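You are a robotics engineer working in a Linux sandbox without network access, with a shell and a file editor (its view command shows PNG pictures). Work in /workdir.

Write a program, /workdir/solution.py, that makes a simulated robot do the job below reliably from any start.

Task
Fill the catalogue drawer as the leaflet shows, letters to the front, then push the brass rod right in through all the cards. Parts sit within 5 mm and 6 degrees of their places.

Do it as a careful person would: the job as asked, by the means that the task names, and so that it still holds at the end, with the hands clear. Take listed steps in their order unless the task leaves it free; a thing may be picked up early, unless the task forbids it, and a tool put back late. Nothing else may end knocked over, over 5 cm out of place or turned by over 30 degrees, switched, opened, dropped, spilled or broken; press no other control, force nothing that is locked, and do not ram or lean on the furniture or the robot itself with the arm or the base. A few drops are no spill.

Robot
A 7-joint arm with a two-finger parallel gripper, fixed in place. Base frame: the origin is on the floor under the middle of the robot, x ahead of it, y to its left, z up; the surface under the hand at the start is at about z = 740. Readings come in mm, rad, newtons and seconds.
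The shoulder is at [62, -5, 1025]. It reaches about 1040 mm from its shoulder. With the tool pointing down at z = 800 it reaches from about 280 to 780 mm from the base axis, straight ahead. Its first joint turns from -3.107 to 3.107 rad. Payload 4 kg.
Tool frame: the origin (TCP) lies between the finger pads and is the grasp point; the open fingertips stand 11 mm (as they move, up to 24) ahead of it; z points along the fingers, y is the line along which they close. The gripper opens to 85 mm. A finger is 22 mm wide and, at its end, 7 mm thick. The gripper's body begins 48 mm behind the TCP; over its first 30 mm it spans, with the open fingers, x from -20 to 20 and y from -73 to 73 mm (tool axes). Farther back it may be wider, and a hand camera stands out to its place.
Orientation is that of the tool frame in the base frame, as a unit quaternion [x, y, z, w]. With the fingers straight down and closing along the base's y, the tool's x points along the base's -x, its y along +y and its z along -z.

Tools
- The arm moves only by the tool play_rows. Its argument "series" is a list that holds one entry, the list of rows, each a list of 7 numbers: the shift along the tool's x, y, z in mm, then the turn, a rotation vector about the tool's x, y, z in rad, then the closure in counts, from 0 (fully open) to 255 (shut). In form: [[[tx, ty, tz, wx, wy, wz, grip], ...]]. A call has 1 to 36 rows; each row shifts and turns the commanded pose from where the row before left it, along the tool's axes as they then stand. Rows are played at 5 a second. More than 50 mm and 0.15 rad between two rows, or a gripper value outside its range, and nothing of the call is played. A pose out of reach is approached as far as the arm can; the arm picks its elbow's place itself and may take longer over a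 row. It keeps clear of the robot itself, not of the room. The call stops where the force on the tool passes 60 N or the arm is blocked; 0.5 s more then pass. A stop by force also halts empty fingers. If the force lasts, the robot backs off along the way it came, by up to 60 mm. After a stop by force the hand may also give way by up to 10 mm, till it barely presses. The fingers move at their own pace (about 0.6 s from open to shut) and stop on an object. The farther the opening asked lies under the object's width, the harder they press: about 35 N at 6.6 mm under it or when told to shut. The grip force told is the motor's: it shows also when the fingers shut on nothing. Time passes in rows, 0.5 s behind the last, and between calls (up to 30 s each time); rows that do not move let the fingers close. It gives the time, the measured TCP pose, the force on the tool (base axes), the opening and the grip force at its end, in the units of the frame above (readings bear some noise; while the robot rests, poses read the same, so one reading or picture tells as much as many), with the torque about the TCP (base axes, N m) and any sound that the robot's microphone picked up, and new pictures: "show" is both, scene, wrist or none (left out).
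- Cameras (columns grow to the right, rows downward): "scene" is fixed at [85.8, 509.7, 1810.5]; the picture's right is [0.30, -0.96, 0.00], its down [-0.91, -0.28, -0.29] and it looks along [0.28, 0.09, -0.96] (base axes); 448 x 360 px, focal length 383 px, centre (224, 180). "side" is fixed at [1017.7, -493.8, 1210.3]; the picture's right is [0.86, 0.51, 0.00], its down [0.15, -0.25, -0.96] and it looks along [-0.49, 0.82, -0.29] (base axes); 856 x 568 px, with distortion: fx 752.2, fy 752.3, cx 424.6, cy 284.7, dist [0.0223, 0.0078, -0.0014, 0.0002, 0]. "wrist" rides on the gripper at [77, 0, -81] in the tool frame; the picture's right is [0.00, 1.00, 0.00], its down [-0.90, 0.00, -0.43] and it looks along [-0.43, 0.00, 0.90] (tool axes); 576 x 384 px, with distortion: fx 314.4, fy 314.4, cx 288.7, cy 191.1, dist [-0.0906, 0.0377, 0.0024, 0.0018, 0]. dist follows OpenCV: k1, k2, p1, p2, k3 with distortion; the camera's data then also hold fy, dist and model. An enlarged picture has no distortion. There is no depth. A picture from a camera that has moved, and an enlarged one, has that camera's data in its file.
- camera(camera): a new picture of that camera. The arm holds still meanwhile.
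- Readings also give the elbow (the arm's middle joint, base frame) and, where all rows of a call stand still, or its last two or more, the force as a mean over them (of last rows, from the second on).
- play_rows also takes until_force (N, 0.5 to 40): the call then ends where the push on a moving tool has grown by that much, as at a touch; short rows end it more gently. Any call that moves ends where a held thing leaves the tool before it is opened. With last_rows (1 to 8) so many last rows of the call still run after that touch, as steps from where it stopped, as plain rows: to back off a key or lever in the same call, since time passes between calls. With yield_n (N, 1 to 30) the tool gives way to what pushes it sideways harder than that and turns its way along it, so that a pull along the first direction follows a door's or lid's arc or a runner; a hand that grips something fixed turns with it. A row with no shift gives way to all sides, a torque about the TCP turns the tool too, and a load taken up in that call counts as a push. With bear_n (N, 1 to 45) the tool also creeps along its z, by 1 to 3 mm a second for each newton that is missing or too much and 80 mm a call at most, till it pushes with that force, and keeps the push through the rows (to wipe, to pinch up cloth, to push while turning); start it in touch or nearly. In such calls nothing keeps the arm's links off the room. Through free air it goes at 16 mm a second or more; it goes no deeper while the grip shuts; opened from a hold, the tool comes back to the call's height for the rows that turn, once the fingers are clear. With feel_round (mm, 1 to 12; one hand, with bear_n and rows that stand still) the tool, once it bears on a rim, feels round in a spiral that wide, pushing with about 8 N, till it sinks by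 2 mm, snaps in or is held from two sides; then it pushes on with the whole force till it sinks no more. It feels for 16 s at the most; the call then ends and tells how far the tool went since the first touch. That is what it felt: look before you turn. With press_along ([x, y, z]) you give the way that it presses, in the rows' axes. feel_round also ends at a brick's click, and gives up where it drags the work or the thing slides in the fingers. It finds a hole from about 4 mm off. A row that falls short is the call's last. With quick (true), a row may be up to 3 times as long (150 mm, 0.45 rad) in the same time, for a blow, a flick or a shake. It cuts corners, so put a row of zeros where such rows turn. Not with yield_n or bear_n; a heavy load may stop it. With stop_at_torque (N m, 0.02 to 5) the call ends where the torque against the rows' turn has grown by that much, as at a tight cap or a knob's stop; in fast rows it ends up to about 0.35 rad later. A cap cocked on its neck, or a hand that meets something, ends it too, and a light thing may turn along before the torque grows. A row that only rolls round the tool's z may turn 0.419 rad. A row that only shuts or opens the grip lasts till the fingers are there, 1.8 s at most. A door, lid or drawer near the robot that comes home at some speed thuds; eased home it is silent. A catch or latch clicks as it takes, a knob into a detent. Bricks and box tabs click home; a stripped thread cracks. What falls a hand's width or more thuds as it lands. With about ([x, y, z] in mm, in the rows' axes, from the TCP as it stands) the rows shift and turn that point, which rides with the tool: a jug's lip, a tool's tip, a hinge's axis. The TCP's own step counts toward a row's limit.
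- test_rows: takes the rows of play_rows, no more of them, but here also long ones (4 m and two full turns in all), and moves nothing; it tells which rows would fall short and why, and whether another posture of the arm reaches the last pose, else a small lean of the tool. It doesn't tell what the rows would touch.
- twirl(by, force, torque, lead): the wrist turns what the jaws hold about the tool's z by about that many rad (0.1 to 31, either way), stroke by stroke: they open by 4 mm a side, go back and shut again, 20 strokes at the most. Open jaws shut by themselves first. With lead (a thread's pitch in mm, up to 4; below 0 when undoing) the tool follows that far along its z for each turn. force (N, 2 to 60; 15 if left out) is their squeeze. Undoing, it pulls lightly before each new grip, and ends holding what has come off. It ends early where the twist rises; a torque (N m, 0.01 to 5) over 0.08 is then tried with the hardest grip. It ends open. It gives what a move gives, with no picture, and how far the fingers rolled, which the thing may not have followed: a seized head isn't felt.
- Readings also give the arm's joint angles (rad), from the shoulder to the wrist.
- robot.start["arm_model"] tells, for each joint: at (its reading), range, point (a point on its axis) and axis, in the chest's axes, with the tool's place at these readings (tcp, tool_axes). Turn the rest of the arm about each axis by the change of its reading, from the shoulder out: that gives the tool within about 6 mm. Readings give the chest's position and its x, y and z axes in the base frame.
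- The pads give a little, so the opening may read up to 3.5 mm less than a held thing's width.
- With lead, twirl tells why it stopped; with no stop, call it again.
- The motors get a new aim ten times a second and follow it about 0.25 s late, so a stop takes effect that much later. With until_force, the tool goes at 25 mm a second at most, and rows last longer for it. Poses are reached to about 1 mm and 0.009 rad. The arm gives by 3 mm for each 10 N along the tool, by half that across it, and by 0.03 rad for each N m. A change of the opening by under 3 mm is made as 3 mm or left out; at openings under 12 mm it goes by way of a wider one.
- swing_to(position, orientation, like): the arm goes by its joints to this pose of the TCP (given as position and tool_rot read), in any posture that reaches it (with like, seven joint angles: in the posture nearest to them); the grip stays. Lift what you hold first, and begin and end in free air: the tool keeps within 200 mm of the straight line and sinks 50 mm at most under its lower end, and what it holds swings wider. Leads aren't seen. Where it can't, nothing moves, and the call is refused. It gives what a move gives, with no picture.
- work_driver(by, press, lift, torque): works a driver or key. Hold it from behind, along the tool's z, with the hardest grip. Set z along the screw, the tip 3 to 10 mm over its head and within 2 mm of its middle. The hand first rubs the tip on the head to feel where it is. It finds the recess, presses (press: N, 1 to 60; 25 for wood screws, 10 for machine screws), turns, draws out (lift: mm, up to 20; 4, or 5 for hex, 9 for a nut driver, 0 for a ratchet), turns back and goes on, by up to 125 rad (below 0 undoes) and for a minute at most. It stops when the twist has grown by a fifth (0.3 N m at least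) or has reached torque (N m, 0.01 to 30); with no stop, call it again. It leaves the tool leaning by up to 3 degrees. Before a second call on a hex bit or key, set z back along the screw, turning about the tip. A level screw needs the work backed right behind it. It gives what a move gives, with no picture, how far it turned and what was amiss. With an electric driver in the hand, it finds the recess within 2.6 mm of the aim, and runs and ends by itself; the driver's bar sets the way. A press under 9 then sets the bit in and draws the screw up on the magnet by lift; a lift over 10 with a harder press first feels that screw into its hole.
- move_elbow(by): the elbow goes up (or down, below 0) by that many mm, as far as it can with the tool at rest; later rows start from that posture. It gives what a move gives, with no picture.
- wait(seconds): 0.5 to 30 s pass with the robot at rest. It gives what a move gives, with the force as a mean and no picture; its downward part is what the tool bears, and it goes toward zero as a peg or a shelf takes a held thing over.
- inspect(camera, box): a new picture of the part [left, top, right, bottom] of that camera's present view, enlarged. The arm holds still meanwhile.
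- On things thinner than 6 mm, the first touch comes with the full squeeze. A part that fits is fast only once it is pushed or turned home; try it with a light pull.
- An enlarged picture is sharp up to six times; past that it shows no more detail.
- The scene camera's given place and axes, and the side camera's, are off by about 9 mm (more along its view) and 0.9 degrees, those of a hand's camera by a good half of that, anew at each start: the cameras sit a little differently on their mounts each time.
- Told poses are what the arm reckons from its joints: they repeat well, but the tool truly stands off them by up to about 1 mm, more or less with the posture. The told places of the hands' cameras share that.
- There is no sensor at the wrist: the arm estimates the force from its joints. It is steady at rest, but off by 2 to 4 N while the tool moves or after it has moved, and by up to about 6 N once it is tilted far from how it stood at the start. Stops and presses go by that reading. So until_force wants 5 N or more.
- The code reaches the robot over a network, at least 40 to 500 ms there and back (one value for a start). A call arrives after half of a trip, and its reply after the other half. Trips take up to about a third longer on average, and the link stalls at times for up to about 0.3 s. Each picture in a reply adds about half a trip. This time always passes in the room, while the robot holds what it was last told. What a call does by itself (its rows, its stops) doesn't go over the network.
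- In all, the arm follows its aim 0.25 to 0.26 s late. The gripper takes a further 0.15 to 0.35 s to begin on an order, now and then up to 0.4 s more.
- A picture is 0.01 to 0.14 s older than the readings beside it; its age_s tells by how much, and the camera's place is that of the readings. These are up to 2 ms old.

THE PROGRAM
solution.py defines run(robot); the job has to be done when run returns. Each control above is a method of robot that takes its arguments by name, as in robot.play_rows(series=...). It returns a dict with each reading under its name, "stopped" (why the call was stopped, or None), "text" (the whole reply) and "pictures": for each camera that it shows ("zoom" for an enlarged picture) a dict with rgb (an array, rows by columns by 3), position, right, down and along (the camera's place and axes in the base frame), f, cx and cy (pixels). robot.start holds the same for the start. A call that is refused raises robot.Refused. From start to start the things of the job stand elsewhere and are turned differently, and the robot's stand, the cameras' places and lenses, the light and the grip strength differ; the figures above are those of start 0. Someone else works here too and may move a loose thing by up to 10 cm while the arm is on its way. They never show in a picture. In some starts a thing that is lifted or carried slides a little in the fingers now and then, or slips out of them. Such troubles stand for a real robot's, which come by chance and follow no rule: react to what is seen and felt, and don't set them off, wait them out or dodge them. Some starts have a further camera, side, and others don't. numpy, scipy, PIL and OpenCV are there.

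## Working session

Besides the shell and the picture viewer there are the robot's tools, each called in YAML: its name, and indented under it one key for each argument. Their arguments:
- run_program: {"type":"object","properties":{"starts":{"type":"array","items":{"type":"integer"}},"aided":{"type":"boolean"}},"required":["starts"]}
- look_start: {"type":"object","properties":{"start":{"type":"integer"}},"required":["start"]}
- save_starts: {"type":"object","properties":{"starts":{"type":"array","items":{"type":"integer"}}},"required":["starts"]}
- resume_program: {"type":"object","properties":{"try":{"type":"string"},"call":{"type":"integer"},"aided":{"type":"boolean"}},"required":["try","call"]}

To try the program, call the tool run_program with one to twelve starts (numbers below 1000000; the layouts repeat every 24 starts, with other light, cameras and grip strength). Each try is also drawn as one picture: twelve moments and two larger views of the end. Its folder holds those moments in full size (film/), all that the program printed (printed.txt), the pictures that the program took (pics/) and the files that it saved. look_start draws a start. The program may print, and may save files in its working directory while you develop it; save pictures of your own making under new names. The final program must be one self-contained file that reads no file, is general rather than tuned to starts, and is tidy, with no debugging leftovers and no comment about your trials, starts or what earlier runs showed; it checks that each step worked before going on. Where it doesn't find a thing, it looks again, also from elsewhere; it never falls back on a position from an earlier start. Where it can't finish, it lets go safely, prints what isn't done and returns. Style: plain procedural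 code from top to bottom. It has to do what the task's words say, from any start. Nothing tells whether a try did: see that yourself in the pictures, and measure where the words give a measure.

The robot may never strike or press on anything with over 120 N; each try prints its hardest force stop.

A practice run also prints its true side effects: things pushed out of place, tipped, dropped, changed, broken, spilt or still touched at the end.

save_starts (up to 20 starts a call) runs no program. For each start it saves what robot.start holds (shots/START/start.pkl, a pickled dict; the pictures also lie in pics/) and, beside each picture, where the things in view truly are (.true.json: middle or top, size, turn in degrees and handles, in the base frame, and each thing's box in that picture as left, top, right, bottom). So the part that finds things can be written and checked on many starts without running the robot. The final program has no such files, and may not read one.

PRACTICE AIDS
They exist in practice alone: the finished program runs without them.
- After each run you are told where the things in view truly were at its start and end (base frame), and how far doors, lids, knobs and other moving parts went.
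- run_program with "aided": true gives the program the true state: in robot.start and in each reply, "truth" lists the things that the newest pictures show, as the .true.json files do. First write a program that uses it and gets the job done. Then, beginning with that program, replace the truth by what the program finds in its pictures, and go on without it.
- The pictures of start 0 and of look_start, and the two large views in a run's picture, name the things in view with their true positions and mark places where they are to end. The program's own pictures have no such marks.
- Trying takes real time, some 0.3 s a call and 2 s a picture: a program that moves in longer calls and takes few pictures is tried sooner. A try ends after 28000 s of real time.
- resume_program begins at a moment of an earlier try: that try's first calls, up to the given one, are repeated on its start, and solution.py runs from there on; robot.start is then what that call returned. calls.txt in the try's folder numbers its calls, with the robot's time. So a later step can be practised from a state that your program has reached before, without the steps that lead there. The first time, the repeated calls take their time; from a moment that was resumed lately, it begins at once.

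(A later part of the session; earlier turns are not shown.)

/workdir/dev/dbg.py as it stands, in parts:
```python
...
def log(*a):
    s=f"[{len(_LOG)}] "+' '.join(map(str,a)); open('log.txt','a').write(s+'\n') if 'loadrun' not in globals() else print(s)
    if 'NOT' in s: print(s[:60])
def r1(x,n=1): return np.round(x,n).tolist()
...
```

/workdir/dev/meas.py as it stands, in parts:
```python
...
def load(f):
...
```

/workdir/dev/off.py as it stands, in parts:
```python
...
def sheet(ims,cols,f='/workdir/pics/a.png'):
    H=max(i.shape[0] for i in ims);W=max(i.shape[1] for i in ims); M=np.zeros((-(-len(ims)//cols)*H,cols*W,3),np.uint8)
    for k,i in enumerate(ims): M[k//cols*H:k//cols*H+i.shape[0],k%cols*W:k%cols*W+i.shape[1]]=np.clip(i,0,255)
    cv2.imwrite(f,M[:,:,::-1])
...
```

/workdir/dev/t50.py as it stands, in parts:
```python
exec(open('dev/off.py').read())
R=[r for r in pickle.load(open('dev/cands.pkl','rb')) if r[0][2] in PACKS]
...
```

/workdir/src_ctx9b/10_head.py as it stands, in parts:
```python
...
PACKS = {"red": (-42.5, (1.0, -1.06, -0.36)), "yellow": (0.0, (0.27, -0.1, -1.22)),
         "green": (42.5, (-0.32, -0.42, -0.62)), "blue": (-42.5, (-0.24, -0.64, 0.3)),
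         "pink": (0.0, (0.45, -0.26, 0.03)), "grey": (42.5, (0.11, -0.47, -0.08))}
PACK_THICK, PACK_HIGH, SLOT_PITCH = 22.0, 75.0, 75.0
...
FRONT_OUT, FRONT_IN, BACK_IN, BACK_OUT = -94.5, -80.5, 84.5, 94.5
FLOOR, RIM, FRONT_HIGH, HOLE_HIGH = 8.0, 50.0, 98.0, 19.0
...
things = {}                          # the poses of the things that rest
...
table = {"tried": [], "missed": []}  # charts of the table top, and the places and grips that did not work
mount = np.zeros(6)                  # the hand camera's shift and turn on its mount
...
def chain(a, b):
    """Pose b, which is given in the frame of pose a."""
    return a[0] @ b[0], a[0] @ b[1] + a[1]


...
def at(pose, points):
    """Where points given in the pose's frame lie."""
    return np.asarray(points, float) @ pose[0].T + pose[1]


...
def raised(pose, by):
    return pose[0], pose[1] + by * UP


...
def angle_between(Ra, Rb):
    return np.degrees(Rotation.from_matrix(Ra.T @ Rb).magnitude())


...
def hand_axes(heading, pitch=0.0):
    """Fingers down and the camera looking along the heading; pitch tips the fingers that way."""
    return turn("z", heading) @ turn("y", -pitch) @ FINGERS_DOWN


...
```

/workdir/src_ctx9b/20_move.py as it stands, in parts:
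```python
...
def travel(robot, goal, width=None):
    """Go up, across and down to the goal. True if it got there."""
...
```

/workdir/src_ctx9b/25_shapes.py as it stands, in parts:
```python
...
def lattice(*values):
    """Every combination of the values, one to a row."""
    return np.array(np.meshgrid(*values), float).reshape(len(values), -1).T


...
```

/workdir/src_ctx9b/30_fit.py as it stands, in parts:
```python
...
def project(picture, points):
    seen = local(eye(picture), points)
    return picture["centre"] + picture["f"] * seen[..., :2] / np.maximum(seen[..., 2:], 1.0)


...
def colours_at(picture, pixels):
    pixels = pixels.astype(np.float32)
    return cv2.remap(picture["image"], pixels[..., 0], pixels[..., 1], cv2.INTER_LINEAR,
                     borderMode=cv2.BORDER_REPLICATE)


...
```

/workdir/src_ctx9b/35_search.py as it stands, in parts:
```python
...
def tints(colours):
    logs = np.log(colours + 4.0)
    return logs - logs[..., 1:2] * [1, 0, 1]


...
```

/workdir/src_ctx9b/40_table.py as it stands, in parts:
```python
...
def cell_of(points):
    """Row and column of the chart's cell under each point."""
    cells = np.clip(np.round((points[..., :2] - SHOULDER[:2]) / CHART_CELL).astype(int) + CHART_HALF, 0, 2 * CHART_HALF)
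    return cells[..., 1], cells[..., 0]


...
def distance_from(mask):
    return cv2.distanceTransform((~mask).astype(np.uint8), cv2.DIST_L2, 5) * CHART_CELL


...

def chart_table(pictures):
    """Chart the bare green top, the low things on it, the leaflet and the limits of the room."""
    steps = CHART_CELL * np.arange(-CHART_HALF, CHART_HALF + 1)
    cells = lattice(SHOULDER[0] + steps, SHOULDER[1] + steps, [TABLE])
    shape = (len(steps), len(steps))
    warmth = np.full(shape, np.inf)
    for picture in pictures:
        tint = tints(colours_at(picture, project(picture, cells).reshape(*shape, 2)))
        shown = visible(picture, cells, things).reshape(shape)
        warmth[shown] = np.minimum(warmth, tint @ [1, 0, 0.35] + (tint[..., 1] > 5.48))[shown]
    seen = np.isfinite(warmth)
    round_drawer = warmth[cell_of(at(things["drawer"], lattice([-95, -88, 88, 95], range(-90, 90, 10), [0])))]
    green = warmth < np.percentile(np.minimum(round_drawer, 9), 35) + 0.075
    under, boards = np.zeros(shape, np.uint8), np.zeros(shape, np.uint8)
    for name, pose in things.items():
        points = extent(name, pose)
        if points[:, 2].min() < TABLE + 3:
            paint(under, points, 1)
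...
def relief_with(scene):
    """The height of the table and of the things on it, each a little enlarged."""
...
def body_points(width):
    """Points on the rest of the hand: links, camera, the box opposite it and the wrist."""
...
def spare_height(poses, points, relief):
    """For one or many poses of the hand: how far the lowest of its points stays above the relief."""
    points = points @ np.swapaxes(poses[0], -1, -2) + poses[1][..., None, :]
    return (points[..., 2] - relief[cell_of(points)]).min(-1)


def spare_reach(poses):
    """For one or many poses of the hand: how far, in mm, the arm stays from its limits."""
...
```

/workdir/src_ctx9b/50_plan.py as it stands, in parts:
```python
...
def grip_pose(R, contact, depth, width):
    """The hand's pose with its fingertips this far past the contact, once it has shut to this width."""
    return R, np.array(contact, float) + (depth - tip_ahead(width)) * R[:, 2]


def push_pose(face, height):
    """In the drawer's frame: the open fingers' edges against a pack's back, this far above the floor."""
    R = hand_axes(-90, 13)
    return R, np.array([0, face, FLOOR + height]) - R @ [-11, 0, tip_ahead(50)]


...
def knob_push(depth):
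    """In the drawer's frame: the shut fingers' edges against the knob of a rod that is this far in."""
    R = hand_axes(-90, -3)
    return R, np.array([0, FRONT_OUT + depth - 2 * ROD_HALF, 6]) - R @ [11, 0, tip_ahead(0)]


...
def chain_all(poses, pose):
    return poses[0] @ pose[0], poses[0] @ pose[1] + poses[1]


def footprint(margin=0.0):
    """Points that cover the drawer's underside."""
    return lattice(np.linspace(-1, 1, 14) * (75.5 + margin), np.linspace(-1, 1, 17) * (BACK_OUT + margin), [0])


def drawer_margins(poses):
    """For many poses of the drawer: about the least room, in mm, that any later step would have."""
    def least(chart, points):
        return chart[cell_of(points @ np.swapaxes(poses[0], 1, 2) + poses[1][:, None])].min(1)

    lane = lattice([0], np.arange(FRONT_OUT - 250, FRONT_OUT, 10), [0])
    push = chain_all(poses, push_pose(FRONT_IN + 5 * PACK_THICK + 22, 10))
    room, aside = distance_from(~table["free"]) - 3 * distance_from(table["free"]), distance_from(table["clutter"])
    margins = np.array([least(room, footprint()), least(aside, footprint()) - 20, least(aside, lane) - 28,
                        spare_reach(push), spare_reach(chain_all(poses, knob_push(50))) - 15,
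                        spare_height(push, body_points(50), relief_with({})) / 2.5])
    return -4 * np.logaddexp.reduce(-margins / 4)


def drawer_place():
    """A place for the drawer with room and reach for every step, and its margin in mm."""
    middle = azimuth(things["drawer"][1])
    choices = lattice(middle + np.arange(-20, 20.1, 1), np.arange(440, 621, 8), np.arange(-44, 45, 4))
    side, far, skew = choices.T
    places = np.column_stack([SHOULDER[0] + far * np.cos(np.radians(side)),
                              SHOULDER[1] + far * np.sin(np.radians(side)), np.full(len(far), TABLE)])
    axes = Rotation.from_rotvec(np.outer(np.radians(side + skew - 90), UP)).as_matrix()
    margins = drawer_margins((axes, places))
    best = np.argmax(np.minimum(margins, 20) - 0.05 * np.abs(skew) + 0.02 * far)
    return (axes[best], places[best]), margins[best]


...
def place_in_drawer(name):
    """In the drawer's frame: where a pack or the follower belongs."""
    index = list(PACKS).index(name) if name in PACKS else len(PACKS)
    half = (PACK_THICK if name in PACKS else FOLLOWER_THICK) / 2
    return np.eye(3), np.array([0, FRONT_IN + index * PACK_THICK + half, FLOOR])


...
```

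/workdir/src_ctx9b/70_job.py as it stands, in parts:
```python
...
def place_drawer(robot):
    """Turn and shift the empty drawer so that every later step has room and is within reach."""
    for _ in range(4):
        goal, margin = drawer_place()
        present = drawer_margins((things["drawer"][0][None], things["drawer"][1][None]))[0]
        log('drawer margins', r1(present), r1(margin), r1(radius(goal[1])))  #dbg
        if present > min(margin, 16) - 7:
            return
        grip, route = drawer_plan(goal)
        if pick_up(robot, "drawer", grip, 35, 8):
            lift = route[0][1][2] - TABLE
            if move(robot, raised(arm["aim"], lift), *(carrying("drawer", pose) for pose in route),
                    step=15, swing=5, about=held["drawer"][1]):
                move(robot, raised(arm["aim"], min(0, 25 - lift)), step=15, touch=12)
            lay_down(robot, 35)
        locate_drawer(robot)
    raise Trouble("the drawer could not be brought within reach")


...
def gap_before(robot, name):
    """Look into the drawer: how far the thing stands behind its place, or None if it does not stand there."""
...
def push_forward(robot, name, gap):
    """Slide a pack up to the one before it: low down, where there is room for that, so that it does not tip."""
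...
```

```bash
cd /workdir && cat > /tmp/e.py <<'E'
def sub(f,a,b):
    s=open(f).read(); assert s.count(a)==1,(f,a,s.count(a)); open(f,'w').write(s.replace(a,b))
sub('src/40_table.py','''        tint = tints(colours_at(picture, project(picture, cells).reshape(*shape, 2)))
''','''        colours = colours_at(picture, project(picture, cells).reshape(*shape, 2))
''')
sub('src/40_table.py','''tint @ [1, 0, 0.35] + (tint[..., 1] > 5.48))[shown]''','''tints(colours) @ [1, 0, 0.35] + (colours.max(2) > 240))[shown]''')
sub('src/50_plan.py','''    return -4 * np.logaddexp.reduce(-margins / 4)
''','''    return 20 - np.linalg.norm(np.maximum(20 - margins, 0), 3, axis=0)
''')
sub('src/50_plan.py','np.argmax(np.minimum(margins, 20) - 0.05','np.argmax(margins - 0.05')
E
python /tmp/e.py; grep -n -A18 "^def push_forward" src/70_job.py; grep -n -A14 "^def seat" src/70_job.py; cat /tmp/s0.txt /tmp/s1.txt | tr '\n' ';'
```

```text
168:def push_forward(robot, name, gap):
169-    """Slide a pack up to the one before it: low down, where there is room for that, so that it does not tip."""
170-    back = place_in_drawer(name)[1][1] + PACK_THICK / 2
171-    last = name == list(PACKS)[-1]
172-
173-    def hand(face, lift=0.0):
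174-        pose = grip_pose(hand_axes(0), (0, face + 12.5, FLOOR + 44), 0, 0) if last else push_pose(face, 10)
175-        return chain(things["drawer"], raised(pose, lift))
176-
177-    if not travel(robot, hand(back + gap + 4, 90 - 40 * last), width=0 if last else 50):
178-        return
179-    if move(robot, hand(back + gap + 4), step=5, touch=12):
180-        move(robot, hand(back - 1.5), step=3)
181-        move(robot, hand(back + 5), step=10)
182-    move(robot, raised(arm["aim"], 100), step=25)
183-
184-
185-def join_drawer(name, gap):
186-    """Count a stowed thing as part of the drawer's shape from now on."""
194:def seat(robot, name):
195-    """Close the gap before a thing in the drawer. True if it stands in its place."""
196-    for _ in range(4):
197-        gap = gap_before(robot, name)
198-        if gap is None:
199-            return False
200-        if gap < 1.8 or name == "follower":
201-            join_drawer(name, gap)
202-            del things[name]
203-            return True
204-        push_forward(robot, name, gap)
205-        things[name] = chain(things["drawer"], place_in_drawer(name))
206-    raise Trouble(f"the {name} does not slide into its place")
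207-
208-
039_start118 8;039_start120 8;039_start122 8;039_start124 8;039_start126 8;039_start128 7;040_start130 8;040_start132 8;040_start134 8;040_start136 8;040_start138 8;039_start119 8;039_start121 8;039_start123 8;039_start125 8;039_start127 8;039_start129 8;040_start131 8;040_start133 8;040_start135 8;040_start137 8;040_start139 8;040_start141 8;
```

```bash
cd /workdir && cat > /tmp/e.py <<'E'
def sub(f,a,b):
    s=open(f).read(); assert s.count(a)==1,(f,a,s.count(a)); open(f,'w').write(s.replace(a,b))
f='src/70_job.py'
sub(f,'''def push_forward(robot, name, gap):
    """Slide a pack up to the one before it: low down, where there is room for that, so that it does not tip."""
    back = place_in_drawer(name)[1][1] + PACK_THICK / 2
    last = name == list(PACKS)[-1]

    def hand(face, lift=0.0):
        pose = grip_pose(hand_axes(0), (0, face + 12.5, FLOOR + 44), 0, 0) if last else push_pose(face, 10)
        return chain(things["drawer"], raised(pose, lift))

    if not travel(robot, hand(back + gap + 4, 90 - 40 * last), width=0 if last else 50):
''','''def push_forward(robot, name, gap, low):
    """Slide a pack up to the one before it.

    A low push does not tip the pack, but needs more room and reach than one half way up with the shut fingers.
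    """
    back = place_in_drawer(name)[1][1] + PACK_THICK / 2
    low = low and spare_reach(chain(things["drawer"], push_pose(back + gap + 4, 10))) > 0

    def hand(face, lift=0.0):
        pose = push_pose(face, 10) if low else grip_pose(hand_axes(0), (0, face + 12.5, FLOOR + 44), 0, 0)
        return chain(things["drawer"], raised(pose, lift))

    if not travel(robot, hand(back + gap + 4, 90 if low else 50), width=50 if low else 0):
''')
sub(f,'''    for _ in range(4):
        gap = gap_before(robot, name)
''','''    for attempt in range(6):
        gap = gap_before(robot, name)
''')
sub(f,'''        push_forward(robot, name, gap)
''','''        push_forward(robot, name, gap, attempt % 3 < 2 and name != list(PACKS)[-1])
''')
E
python /tmp/e.py; sleep 20; ls -la /tmp/stock?.pkl; cat > dev/t56.py <<'E'
exec(open('dev/off.py').read())
NEW=dict(chart=chart_table,place=drawer_place,margins=drawer_margins)
G={}; exec(''.join(open(f).read() for f in sorted(glob.glob('src_ctx9b/*.py'))),G); G['log']=lambda *a:0
S={**pickle.load(open('/tmp/stock0.pkl','rb')),**pickle.load(open('/tmp/stock1.pkl','rb'))}
def comps(pose):
    poses=(pose[0][None],pose[1][None])
    def least(chart, points): return chart[cell_of(points @ np.swapaxes(poses[0], 1, 2) + poses[1][:, None])].min(1)
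    lane = lattice([0], np.arange(FRONT_OUT - 250, FRONT_OUT, 10), [0])
    push = chain_all(poses, push_pose(FRONT_IN + 5 * PACK_THICK + 22, 10))
    room, aside = distance_from(~table["free"]) - 3 * distance_from(table["free"]), distance_from(table["clutter"])
    return np.array([least(room, footprint()), least(aside, footprint()) - 20, least(aside, lane) - 28, spare_reach(push), spare_reach(chain_all(poses, knob_push(50))) - 15, spare_height(push, body_points(50), relief_with({})) / 2.5]).ravel().round().astype(int).tolist()
ims=[]
for run,(P,T,M) in sorted(S.items()):
    P=[{**p,'image':p['image'].astype(np.float32)} for p in P]
    things.clear(); things.update(T); mount[:]=M; G['things'].clear(); G['things'].update(T); G['mount'][:]=M
    G['chart_table'](P); g0,m0=G['drawer_place'](); chart_table(P); g1,m1=drawer_place()
    print(run[-3:],'free diff',int((G['table']['free']!=table['free']).sum()),'old',round(m0),comps(g0),'new',round(m1),comps(g1),'shift',round(np.linalg.norm(g0[1]-g1[1])),round(angle_between(g0[0],g1[0])))
    im=np.zeros(table['free'].shape+(3,),np.uint8); im[table['free']]=(60,130,60); im[table['clutter']]=(200,160,80); im[cell_of(at(g1,footprint()))]=(255,0,0)
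    im=im[200:560,200:540][::-1]; im=cv2.resize(im,None,fx=.55,fy=.55,interpolation=cv2.INTER_AREA); cv2.putText(im,run[-3:],(3,190),0,.5,(255,255,255)); ims.append(im)
sheet(ims,8)
E
python dev/t56.py
```

```text
-rw-r--r-- 1 agent agent 128755332 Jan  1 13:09 /tmp/stock0.pkl
-rw-r--r-- 1 agent agent 128755662 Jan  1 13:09 /tmp/stock1.pkl
118 free diff 0 old 21 [50, 30, 82, 57, 31, 22] new 20 [42, 22, 82, 46, 24, 22] shift 20 6
119 free diff 0 old 20 [54, 34, 93, 28, 27, 22] new 20 [45, 25, 86, 28, 27, 22] shift 10 1
120 free diff 0 old -1 [4, 42, 120, 1, 34, 22] new -3 [6, 14, 89, 0, 30, 22] shift 31 1
121 free diff 70 old 17 [39, 19, 65, 28, 27, 22] new 20 [42, 22, 70, 36, 20, 22] shift 8 0
122 free diff 0 old 20 [54, 34, 95, 28, 27, 22] new 20 [42, 22, 84, 28, 27, 22] shift 20 2
123 free diff 0 old 20 [54, 34, 104, 28, 27, 22] new 20 [45, 25, 110, 28, 27, 22] shift 10 1
124 free diff 0 old 20 [56, 36, 91, 28, 27, 22] new 20 [46, 26, 95, 28, 27, 22] shift 10 1
125 free diff 0 old 20 [46, 26, 83, 38, 31, 22] new 20 [45, 25, 103, 28, 27, 22] shift 13 3
126 free diff 0 old 16 [38, 18, 48, 104, 28, 22] new 18 [38, 18, 48, 104, 28, 22] shift 0 0
127 free diff 0 old 19 [45, 25, 64, 28, 27, 22] new 20 [42, 22, 62, 28, 27, 22] shift 0 32
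128 free diff 0 old 21 [50, 30, 36, 30, 39, 22] new 20 [43, 23, 59, 28, 27, 22] shift 10 3
129 free diff 0 old 20 [62, 42, 104, 28, 27, 22] new 20 [42, 22, 110, 28, 27, 22] shift 20 2
130 free diff 383 old 20 [48, 28, 86, 28, 27, 22] new 20 [48, 28, 86, 28, 27, 22] shift 0 0
131 free diff 0 old 17 [26, 28, 100, 20, 35, 22] new 20 [20, 26, 104, 28, 27, 22] shift 8 0
132 free diff 0 old 19 [46, 26, 95, 28, 27, 22] new 20 [46, 26, 95, 28, 27, 22] shift 0 0
133 free diff 0 old 20 [46, 26, 85, 38, 31, 22] new 20 [46, 26, 100, 28, 27, 22] shift 13 3
134 free diff 55 old 19 [26, 28, 94, 28, 27, 22] new 20 [22, 30, 102, 28, 27, 22] shift 10 1
135 free diff 0 old 20 [56, 36, 96, 28, 27, 22] new 20 [42, 22, 82, 28, 27, 22] shift 20 2
136 free diff 0 old 20 [59, 39, 104, 28, 27, 22] new 20 [42, 22, 90, 28, 27, 22] shift 20 2
137 free diff 4509 old -28 [42, 22, 85, -8, 37, 22] new 19 [28, 19, 90, 20, 35, 22] shift 26 15
138 free diff 10 old 16 [28, 22, 90, 20, 35, 22] new 20 [20, 22, 92, 28, 27, 22] shift 8 0
139 free diff 0 old 17 [22, 34, 121, 20, 35, 22] new 20 [22, 34, 121, 20, 35, 22] shift 0 0
140 free diff 0 old 15 [28, 19, 74, 20, 35, 22] new 19 [28, 19, 74, 20, 35, 22] shift 0 0
141 free diff 0 old 20 [54, 34, 93, 28, 27, 22] new 20 [48, 28, 88, 28, 27, 22] shift 10 1
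```

View /workdir/pics/a.png

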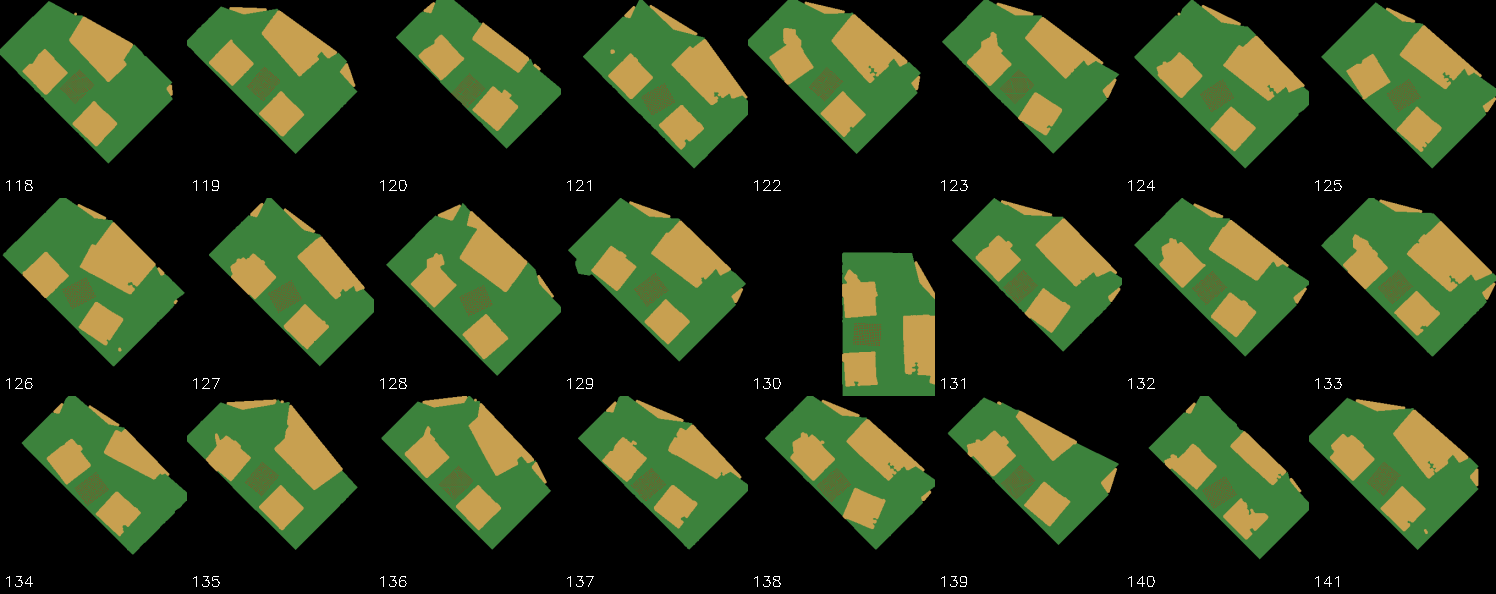

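```bash
cd /workdir && cp src_ctx9b/50_plan.py src/50_plan.py && cat > /tmp/e.py <<'E'
def sub(f,a,b):
    s=open(f).read(); assert s.count(a)==1,(f,a,s.count(a)); open(f,'w').write(s.replace(a,b))
sub('src/50_plan.py','''    return -4 * np.logaddexp.reduce(-margins / 4)
''','''    return -4 * np.logaddexp.reduce(-margins / 4) + 0.15 * np.minimum(margins - 10, 0).sum(0)
''')
sub('src/50_plan.py','''about the least room, in mm, that any later step would have."""''','''about the least room, in mm, for any later step; each shortfall lowers it."""''')
E
python /tmp/e.py; python dev/t56.py | awk '$0 !~ /shift 0 0$/'; cat >> dev/t56.py <<'E'
P,T,M=S['040_start137']; P=[{**p,'image':p['image'].astype(np.float32)} for p in P]
things.clear(); things.update(T); mount[:]=M; G['things'].clear(); G['things'].update(T); G['mount'][:]=M
G['chart_table'](P); table.update(G['table']); g,m=drawer_place(); print('bad chart, new margins',comps(g))
E
sed -i 's/^for run,(P,T,M) in sorted(S.items()):/for run,(P,T,M) in sorted(S.items())[:1]:/' dev/t56.py; python dev/t56.py | tail -1
cat > dev/hp.py <<'E'
_pf=push_forward
def push_forward(robot,name,gap,low):
    log('ODD push',name,r1(gap),low and name not in ('blue','pink'))
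    _pf(robot,name,gap,low and name not in ('blue','pink'))
E
./mk dev/dbg.py dev/hp.py
python dev/mont.py pics/b.png 10 0.28 $(ls runs/040_start139/pics/*_zoom.png | sed -n 9,98p)
```

```text
137 free diff 4509 old -28 [42, 22, 85, -8, 37, 22] new 16 [31, 25, 97, 18, 26, 22] shift 26 11
bad chart, new margins [48, 28, -28, 15, 13, 22]
```

View /workdir/pics/b.png

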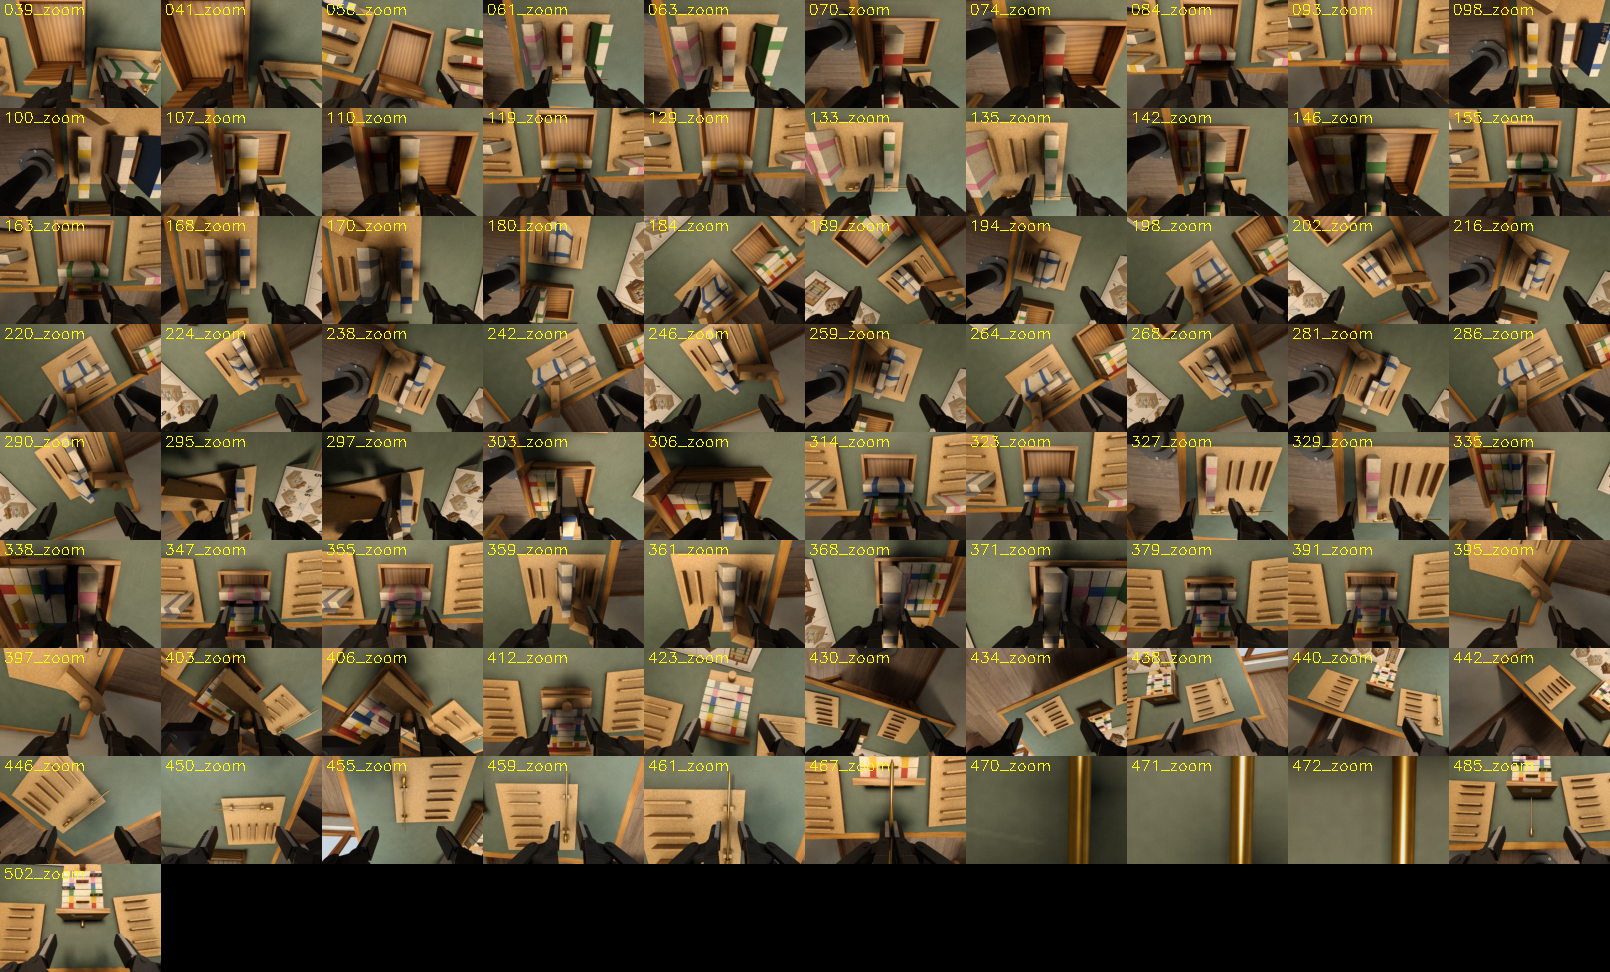

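```bash
cd /workdir && cat mk && ls && cat dev/hp.py && cat dev/ok.py && wc -l solution.py src/*
```

```text
#!/bin/bash
cd /workdir
if [ $# -eq 0 ]; then cat src/*.py | grep -v '#dbg$' > solution.py; else cat src/*.py "$@" > solution.py; fi
python -m py_compile solution.py
__pycache__
cal.pkl
dev
final_v1.py
final_v2.py
goals.pkl
knob.pkl
m6.pkl
maps.pkl
mk
mkr
pics
runs
shots
solution.py
src
src_ctx6
src_ctx7
src_ctx8a
src_ctx8b
src_ctx9a
src_ctx9b
start0
stock.pkl
t.py
t0.py
t1.py
t1.txt
t10.py
t11.py
t12.py
t13.py
t14.py
t2.py
t3.py
t4.py
t5.py
t6.py
t6a.txt
t6b.txt
t7.py
t8.py
t9.py
_pf=push_forward
def push_forward(robot,name,gap,low):
    log('ODD push',name,r1(gap),low and name not in ('blue','pink'))
    _pf(robot,name,gap,low and name not in ('blue','pink'))
import sys,glob,re
for pat in sys.argv[1:]:
  for d in sorted(glob.glob(f'/workdir/runs/{pat}*')):
    print('==',d.split('/')[-1]); n=0
    for l in (open(d+'/log.txt') if __import__('os').path.exists(d+'/log.txt') else []):
        if re.search(r'SABOT|near best|ODD|NOT|stands \w+ (False|None)|rest \(|lowered \w+ False',l) and n<int(__import__('os').environ.get('N',16)): print(' ',re.sub(r'\s+',' ',l).replace('.0,',',').replace('.0]',']')[:130]); n+=1
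  2060 solution.py
   145 src/10_head.py
   147 src/20_move.py
    89 src/25_shapes.py
   177 src/30_fit.py
   355 src/35_search.py
   131 src/40_table.py
   260 src/50_plan.py
   280 src/60_look.py
   422 src/70_job.py
  4066 total
```

run_program:
  starts: [137,120,113]

```text
start 137: the program ran to its end; ended at 730 s after 382 calls; force stops 0; side effects: none; picture: runs/041_start137/film.png
truly, at the start (base frame, mm): catalogue drawer middle [483.0, 568.0, 789.0], turned -52.0 degrees; red card pack middle [537.0, 342.0, 797.0], turned -38.0 degrees; yellow card pack middle [188.0, 568.0, 797.0], turned -41.0 degrees; green card pack middle [584.0, 400.0, 797.0], turned -38.0 degrees; blue card pack middle [285.0, 682.0, 797.0], turned -41.0 degrees; pink card pack middle [491.0, 283.0, 797.0], turned -38.0 degrees; grey card pack middle [236.0, 625.0, 797.0], turned -41.0 degrees; follower block middle [83.0, 803.0, 755.0], turned -109.0 degrees; brass rod middle [661.0, 295.0, 768.0], turned -38.0 degrees; card board middle [206.0, 651.0, 755.0], turned -41.0 degrees
truly, at the end (base frame, mm): catalogue drawer middle [477.0, 567.0, 789.0], turned -46.0 degrees; red card pack middle [427.0, 518.0, 793.0], turned -46.0 degrees; yellow card pack middle [444.0, 534.0, 793.0], turned -46.0 degrees; green card pack middle [459.0, 551.0, 793.0], turned -46.0 degrees; blue card pack middle [475.0, 566.0, 793.0], turned -46.0 degrees; pink card pack middle [491.0, 582.0, 793.0], turned -46.0 degrees; grey card pack middle [506.0, 597.0, 793.0], turned -46.0 degrees; follower block middle [526.0, 615.0, 798.0], turned 134.0 degrees; brass rod middle [466.0, 558.0, 758.0], turned -46.0 degrees; card board middle [206.0, 651.0, 755.0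], turned -41.0 degrees; card and rod board middle [570.0, 318.0, 756.0], turned -39.0 degrees
The drawer is filled and the rod is home.

start 120: the program ran to its end; ended at 1875 s after 803 calls; force stops 0; side effects: none; picture: runs/041_start120/film.png
truly, at the start (base frame, mm): catalogue drawer middle [442.0, 554.0, 789.0], turned 154.0 degrees; red card pack middle [589.0, 354.0, 797.0], turned -41.0 degrees; yellow card pack middle [204.0, 614.0, 797.0], turned -47.0 degrees; green card pack middle [638.0, 411.0, 797.0], turned -41.0 degrees; blue card pack middle [314.0, 717.0, 797.0], turned -47.0 degrees; pink card pack middle [540.0, 298.0, 797.0], turned -41.0 degrees; grey card pack middle [259.0, 666.0, 797.0], turned -47.0 degrees; follower block middle [91.0, 819.0, 755.0], turned 30.0 degrees; brass rod middle [710.0, 303.0, 768.0], turned -41.0 degrees; card and rod board middle [619.0, 328.0, 756.0], turned -41.0 degrees
truly, at the end (base frame, mm): catalogue drawer middle [539.0, 588.0, 789.0], turned -46.0 degrees; red card pack middle [489.0, 540.0, 793.0], turned -46.0 degrees; yellow card pack middle [505.0, 556.0, 793.0], turned -45.0 degrees; green card pack middle [521.0, 572.0, 793.0], turned -45.0 degrees; blue card pack middle [538.0, 586.0, 793.0], turned -45.0 degrees; pink card pack middle [553.0, 601.0, 793.0], turned -45.0 degrees; grey card pack middle [568.0, 617.0, 793.0], turned -45.0 degrees; follower block middle [587.0, 635.0, 798.0], turned -45.0 degrees; brass rod middle [528.0, 579.0, 758.0], turned -45.0 degrees; card and rod board middle [619.0, 329.0, 756.0], turned -41.0 degrees; card board middle [232.0, 695.0, 755.0], turned -47.0 degrees; catalogue leaflet middle [675.0, 784.0,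 873.0], turned -36.0 degrees
[46]   NOT taken green 49.5
[62]   NOT taken green 49.5
The drawer is filled and the rod is home.

start 113: the program ran to its end; ended at 798 s after 397 calls; force stops 0; side effects: none; picture: runs/041_start113/film.png
truly, at the start (base frame, mm): catalogue drawer middle [483.0, 568.0, 789.0], turned -52.0 degrees; red card pack middle [537.0, 342.0, 797.0], turned -38.0 degrees; yellow card pack middle [188.0, 568.0, 797.0], turned -41.0 degrees; green card pack middle [584.0, 400.0, 797.0], turned -38.0 degrees; blue card pack middle [285.0, 682.0, 797.0], turned -41.0 degrees; pink card pack middle [491.0, 283.0, 797.0], turned -38.0 degrees; grey card pack middle [236.0, 625.0, 797.0], turned -41.0 degrees; follower block middle [83.0, 803.0, 755.0], turned -109.0 degrees; brass rod middle [661.0, 295.0, 768.0], turned -38.0 degrees
truly, at the end (base frame, mm): catalogue drawer middle [472.0, 571.0, 789.0], turned -45.0 degrees; red card pack middle [422.0, 522.0, 793.0], turned -45.0 degrees; yellow card pack middle [439.0, 538.0, 793.0], turned -45.0 degrees; green card pack middle [454.0, 554.0, 793.0], turned -45.0 degrees; blue card pack middle [470.0, 569.0, 793.0], turned -45.0 degrees; pink card pack middle [486.0, 584.0, 793.0], turned -45.0 degrees; grey card pack middle [501.0, 600.0, 793.0], turned -45.0 degrees; follower block middle [519.0, 619.0, 798.0], turned 135.0 degrees; brass rod middle [461.0, 561.0, 758.0], turned -45.0 degrees; card board middle [206.0, 651.0, 755.0], turned -41.0 degrees; card and rod board middle [568.0, 317.0, 756.0], turned -38.0 degrees
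The drawer is filled and the rod is home.
```

```bash
cd /workdir && N=40 python dev/ok.py 041; cat /tmp/m.py; ls runs/041_start120 | head -20
```

```text
== 041_start113
  [16] ODD push red 35.7 True 
  [22] ODD push yellow 18.2 True 
  [28] ODD push green 18.8 True 
  [34] ODD push blue 18.3 False 
  [40] ODD push pink 19.1 False 
  [46] ODD push grey 18.5 False 
  [47] ODD push grey 1.9 False 
  [48] ODD push grey 2.0 False 
  [49] grip follower cost 5.4 22.5 inf open 85.0 lean 35.0 rest ([412, 686, 802], [0.5, -0.9, 0]) 
  [52] grip follower cost 2.3 7.6 inf open 58.0 lean 45.0 rest ([447, 667, 740], [0, 0, 1]) 
  [69] near best rod 0.57 ([661, 297, 768], [-0, -0, 1]) 
== 041_start120
  [13] near best drawer 0.82 ([480, 628, 740], [0, -0, 1]) 
  [16] near best drawer 0.85 ([481, 628, 740], [0, -0, 1]) 
  [27] ODD push red 36.5 True 
  [33] ODD push yellow 18.8 True 
  [36] ODD dropped green [622.5, 404.7, 950.4] 365.9 
  [39] near best green 0.68 ([637, 412, 752], [0, -0, 1]) 
  [41] ODD dropped green [417.8, 459.7, 952.1] 426.5 
  [44] near best green 0.39 ([453, 474, 810], [1, 0, 0]) 
  [44] grip green cost 4.2 6.5 inf open 50.0 lean 54.8 rest ([343, 552, 740], [0, 0, 1]) 
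  [46] NOT taken green 49.5 
  [49] near best green 0.26 ([452, 471, 811], [1, -0.05, -0.02]) 
  [57] near best green 0.28 ([452, 471, 810], [1, -0.04, -0.02]) 
  [60] near best green 0.53 ([452, 473, 811], [1, -0, 0]) 
  [60] grip green cost 4.1 6.5 inf open 50.0 lean 55.0 rest ([343, 552, 740], [0, 0, 1]) 
  [62] NOT taken green 49.5 
  [65] near best green 0.26 ([452, 473, 810], [1, -0, 0]) 
  [73] near best green 0.28 ([452, 471, 810], [1, -0.04, -0.01]) 
  [76] near best green 0.52 ([452, 473, 811], [1, -0, 0]) 
  [76] grip green cost 3.7 9.0 inf open 50.0 lean 45.0 rest ([357, 579, 740], [0, 0, 1]) 
  [81] ODD dropped green [410, 460.7, 932.6] 934.0 
  [84] near best green -0.01 ([417, 453, 748], [-0, 0, 1]) 
  [98] near best green 0.57 ([405, 474, 770], [-0.36, 0, 0.93]) 
  [103] ODD push green 17.3 True 
  [109] ODD push blue 18.9 False 
  [115] ODD push pink 18.2 False 
  [121] ODD push grey 17.4 False 
  [122] grip follower cost 7.9 23.3 inf open 85.0 lean 40.0 rest ([447, 667, 802], [-0.7, -0.7, 0]) 
  [125] grip follower cost 2.5 7.5 inf open 58.0 lean 45.0 rest ([371, 606, 740], [0, 0, 1]) 
  [129] near best follower 0.77 ([390, 631, 762], [-0.13, -0.99, -0]) 
  [129] grip follower cost 2.8 29.6 inf open 85.0 lean 32.4 rest ([547, 598, 755], [1, -0.3, 0]) 
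  [132] grip follower cost 3.0 19.3 inf open 85.0 lean 30.0 rest ([606, 544, 802], [-1, 0.3, 0]) 
  [134] ODD dropped follower [569.2, 546.8, 909.1] 1486.5 
  [137] near best follower 0.75 ([535, 557, 755], [0, -1, -0]) 
  [137] grip follower cost 1.8 29.1 inf open 85.0 lean 25.0 rest ([547, 598, 755], [1, -0.3, 0]) 
  [140] grip follower cost 3.0 19.8 inf open 85.0 lean 30.0 rest ([481, 646, 802], [-1, -0.3, 0]) 
  [143] grip follower cost 2.8 7.0 inf open 58.0 lean 50.0 rest ([371, 606, 740], [0, 0, 1]) 
  [148] ODD dropped follower [392.1, 623.9, 870.5] 1635.7 
  [151] near best follower 0.7 ([397, 629, 740], [0, -0, 1]) 
  [165] near best rod 0.61 ([710, 304, 768], [-0, 0, 1]) 
== 041_start137
  [16] ODD push red 37.3 True 
  [22] ODD push yellow 18.6 True 
  [28] ODD push green 18.3 True 
  [34] ODD push blue 17.7 False 
  [40] ODD push pink 29.7 False 
  [46] ODD push grey 17.2 False 
  [47] grip follower cost 5.3 22.5 inf open 85.0 lean 35.0 rest ([412, 686, 802], [0.5, -0.9, 0]) 
  [50] grip follower cost 2.3 7.6 inf open 58.0 lean 45.0 rest ([447, 667, 740], [0, 0, 1]) 
  [67] near best rod 0.63 ([663, 297, 768], [0, 0, 1]) 
import numpy as np
D={118:(-53,[343,497],[[287,455],[304,469],[322,483],[340,496],[357,509],[375,522],[397,537],[331,488]]),
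119:(-39,[339,580],[[295,527],[308,544],[322,561],[336,578],[350,595],[365,612],[382,634],[329,570]]),
120:(-44,[527,590],[[478,541],[494,556],[509,573],[525,588],[540,605],[555,620],[574,638],[517,580]]),
121:(-61,[529,442],[[468,409],[487,419],[507,430],[526,441],[545,452],[565,462],[588,474],[516,436]]),
122:(-40,[352,590],[[307,537],[321,553],[336,571],[350,588],[364,605],[379,621],[396,641],[342,579]]),
123:(-45,[431,596],[[382,547],[397,563],[414,580],[429,595],[446,610],[461,625],[478,645],[421,586]]),
124:(-57,[465,452],[[407,415],[425,426],[444,439],[462,452],[481,463],[500,475],[522,489],[453,444]]),
125:(-60,[476,458],[[415,424],[434,435],[453,446],[472,457],[492,468],[511,479],[534,490],[463,451]]),
126:(-63,[314,425],[[252,394],[272,403],[291,414],[311,423],[330,434],[352,443],[375,456],[301,418]]),
127:(-29,[502,495],[[469,434],[479,453],[491,473],[501,493],[511,513],[521,532],[535,555],[495,482]]),
128:(-68,[493,381],[[428,355],[449,364],[471,372],[491,380],[512,388],[532,397],[557,406],[480,375]]),
129:(-51,[423,498],[[368,455],[385,469],[402,483],[420,497],[437,511],[454,525],[475,542],[411,490]])}
nom=np.array([-69.5,-47.5,-25.5,-3.5,18.5,40.5,66.5,-14.5])
for s,(a,c,P) in D.items():
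    a=np.radians(a);R=np.array([[np.cos(a),-np.sin(a)],[np.sin(a),np.cos(a)]])
    L=(np.array(P)-c)@R;L[:,1]-=nom
    print(s,'dy',L[:,1].round(1),'worst',np.hypot(*L.T).max().round(1))
calls.txt
film
film.png
log.txt
ov001_red_hover.png
ov002_red_in.png
ov003_red_in.png
ov004_yellow_hover.png
ov005_yellow_in.png
ov006_yellow_in.png
ov007_green_hover.png
ov008_green_in.png
ov009_green_in.png
ov010_blue_hover.png
ov011_blue_in.png
ov012_blue_in.png
ov013_pink_hover.png
ov014_pink_in.png
ov015_pink_in.png
ov016_grey_hover.png
```

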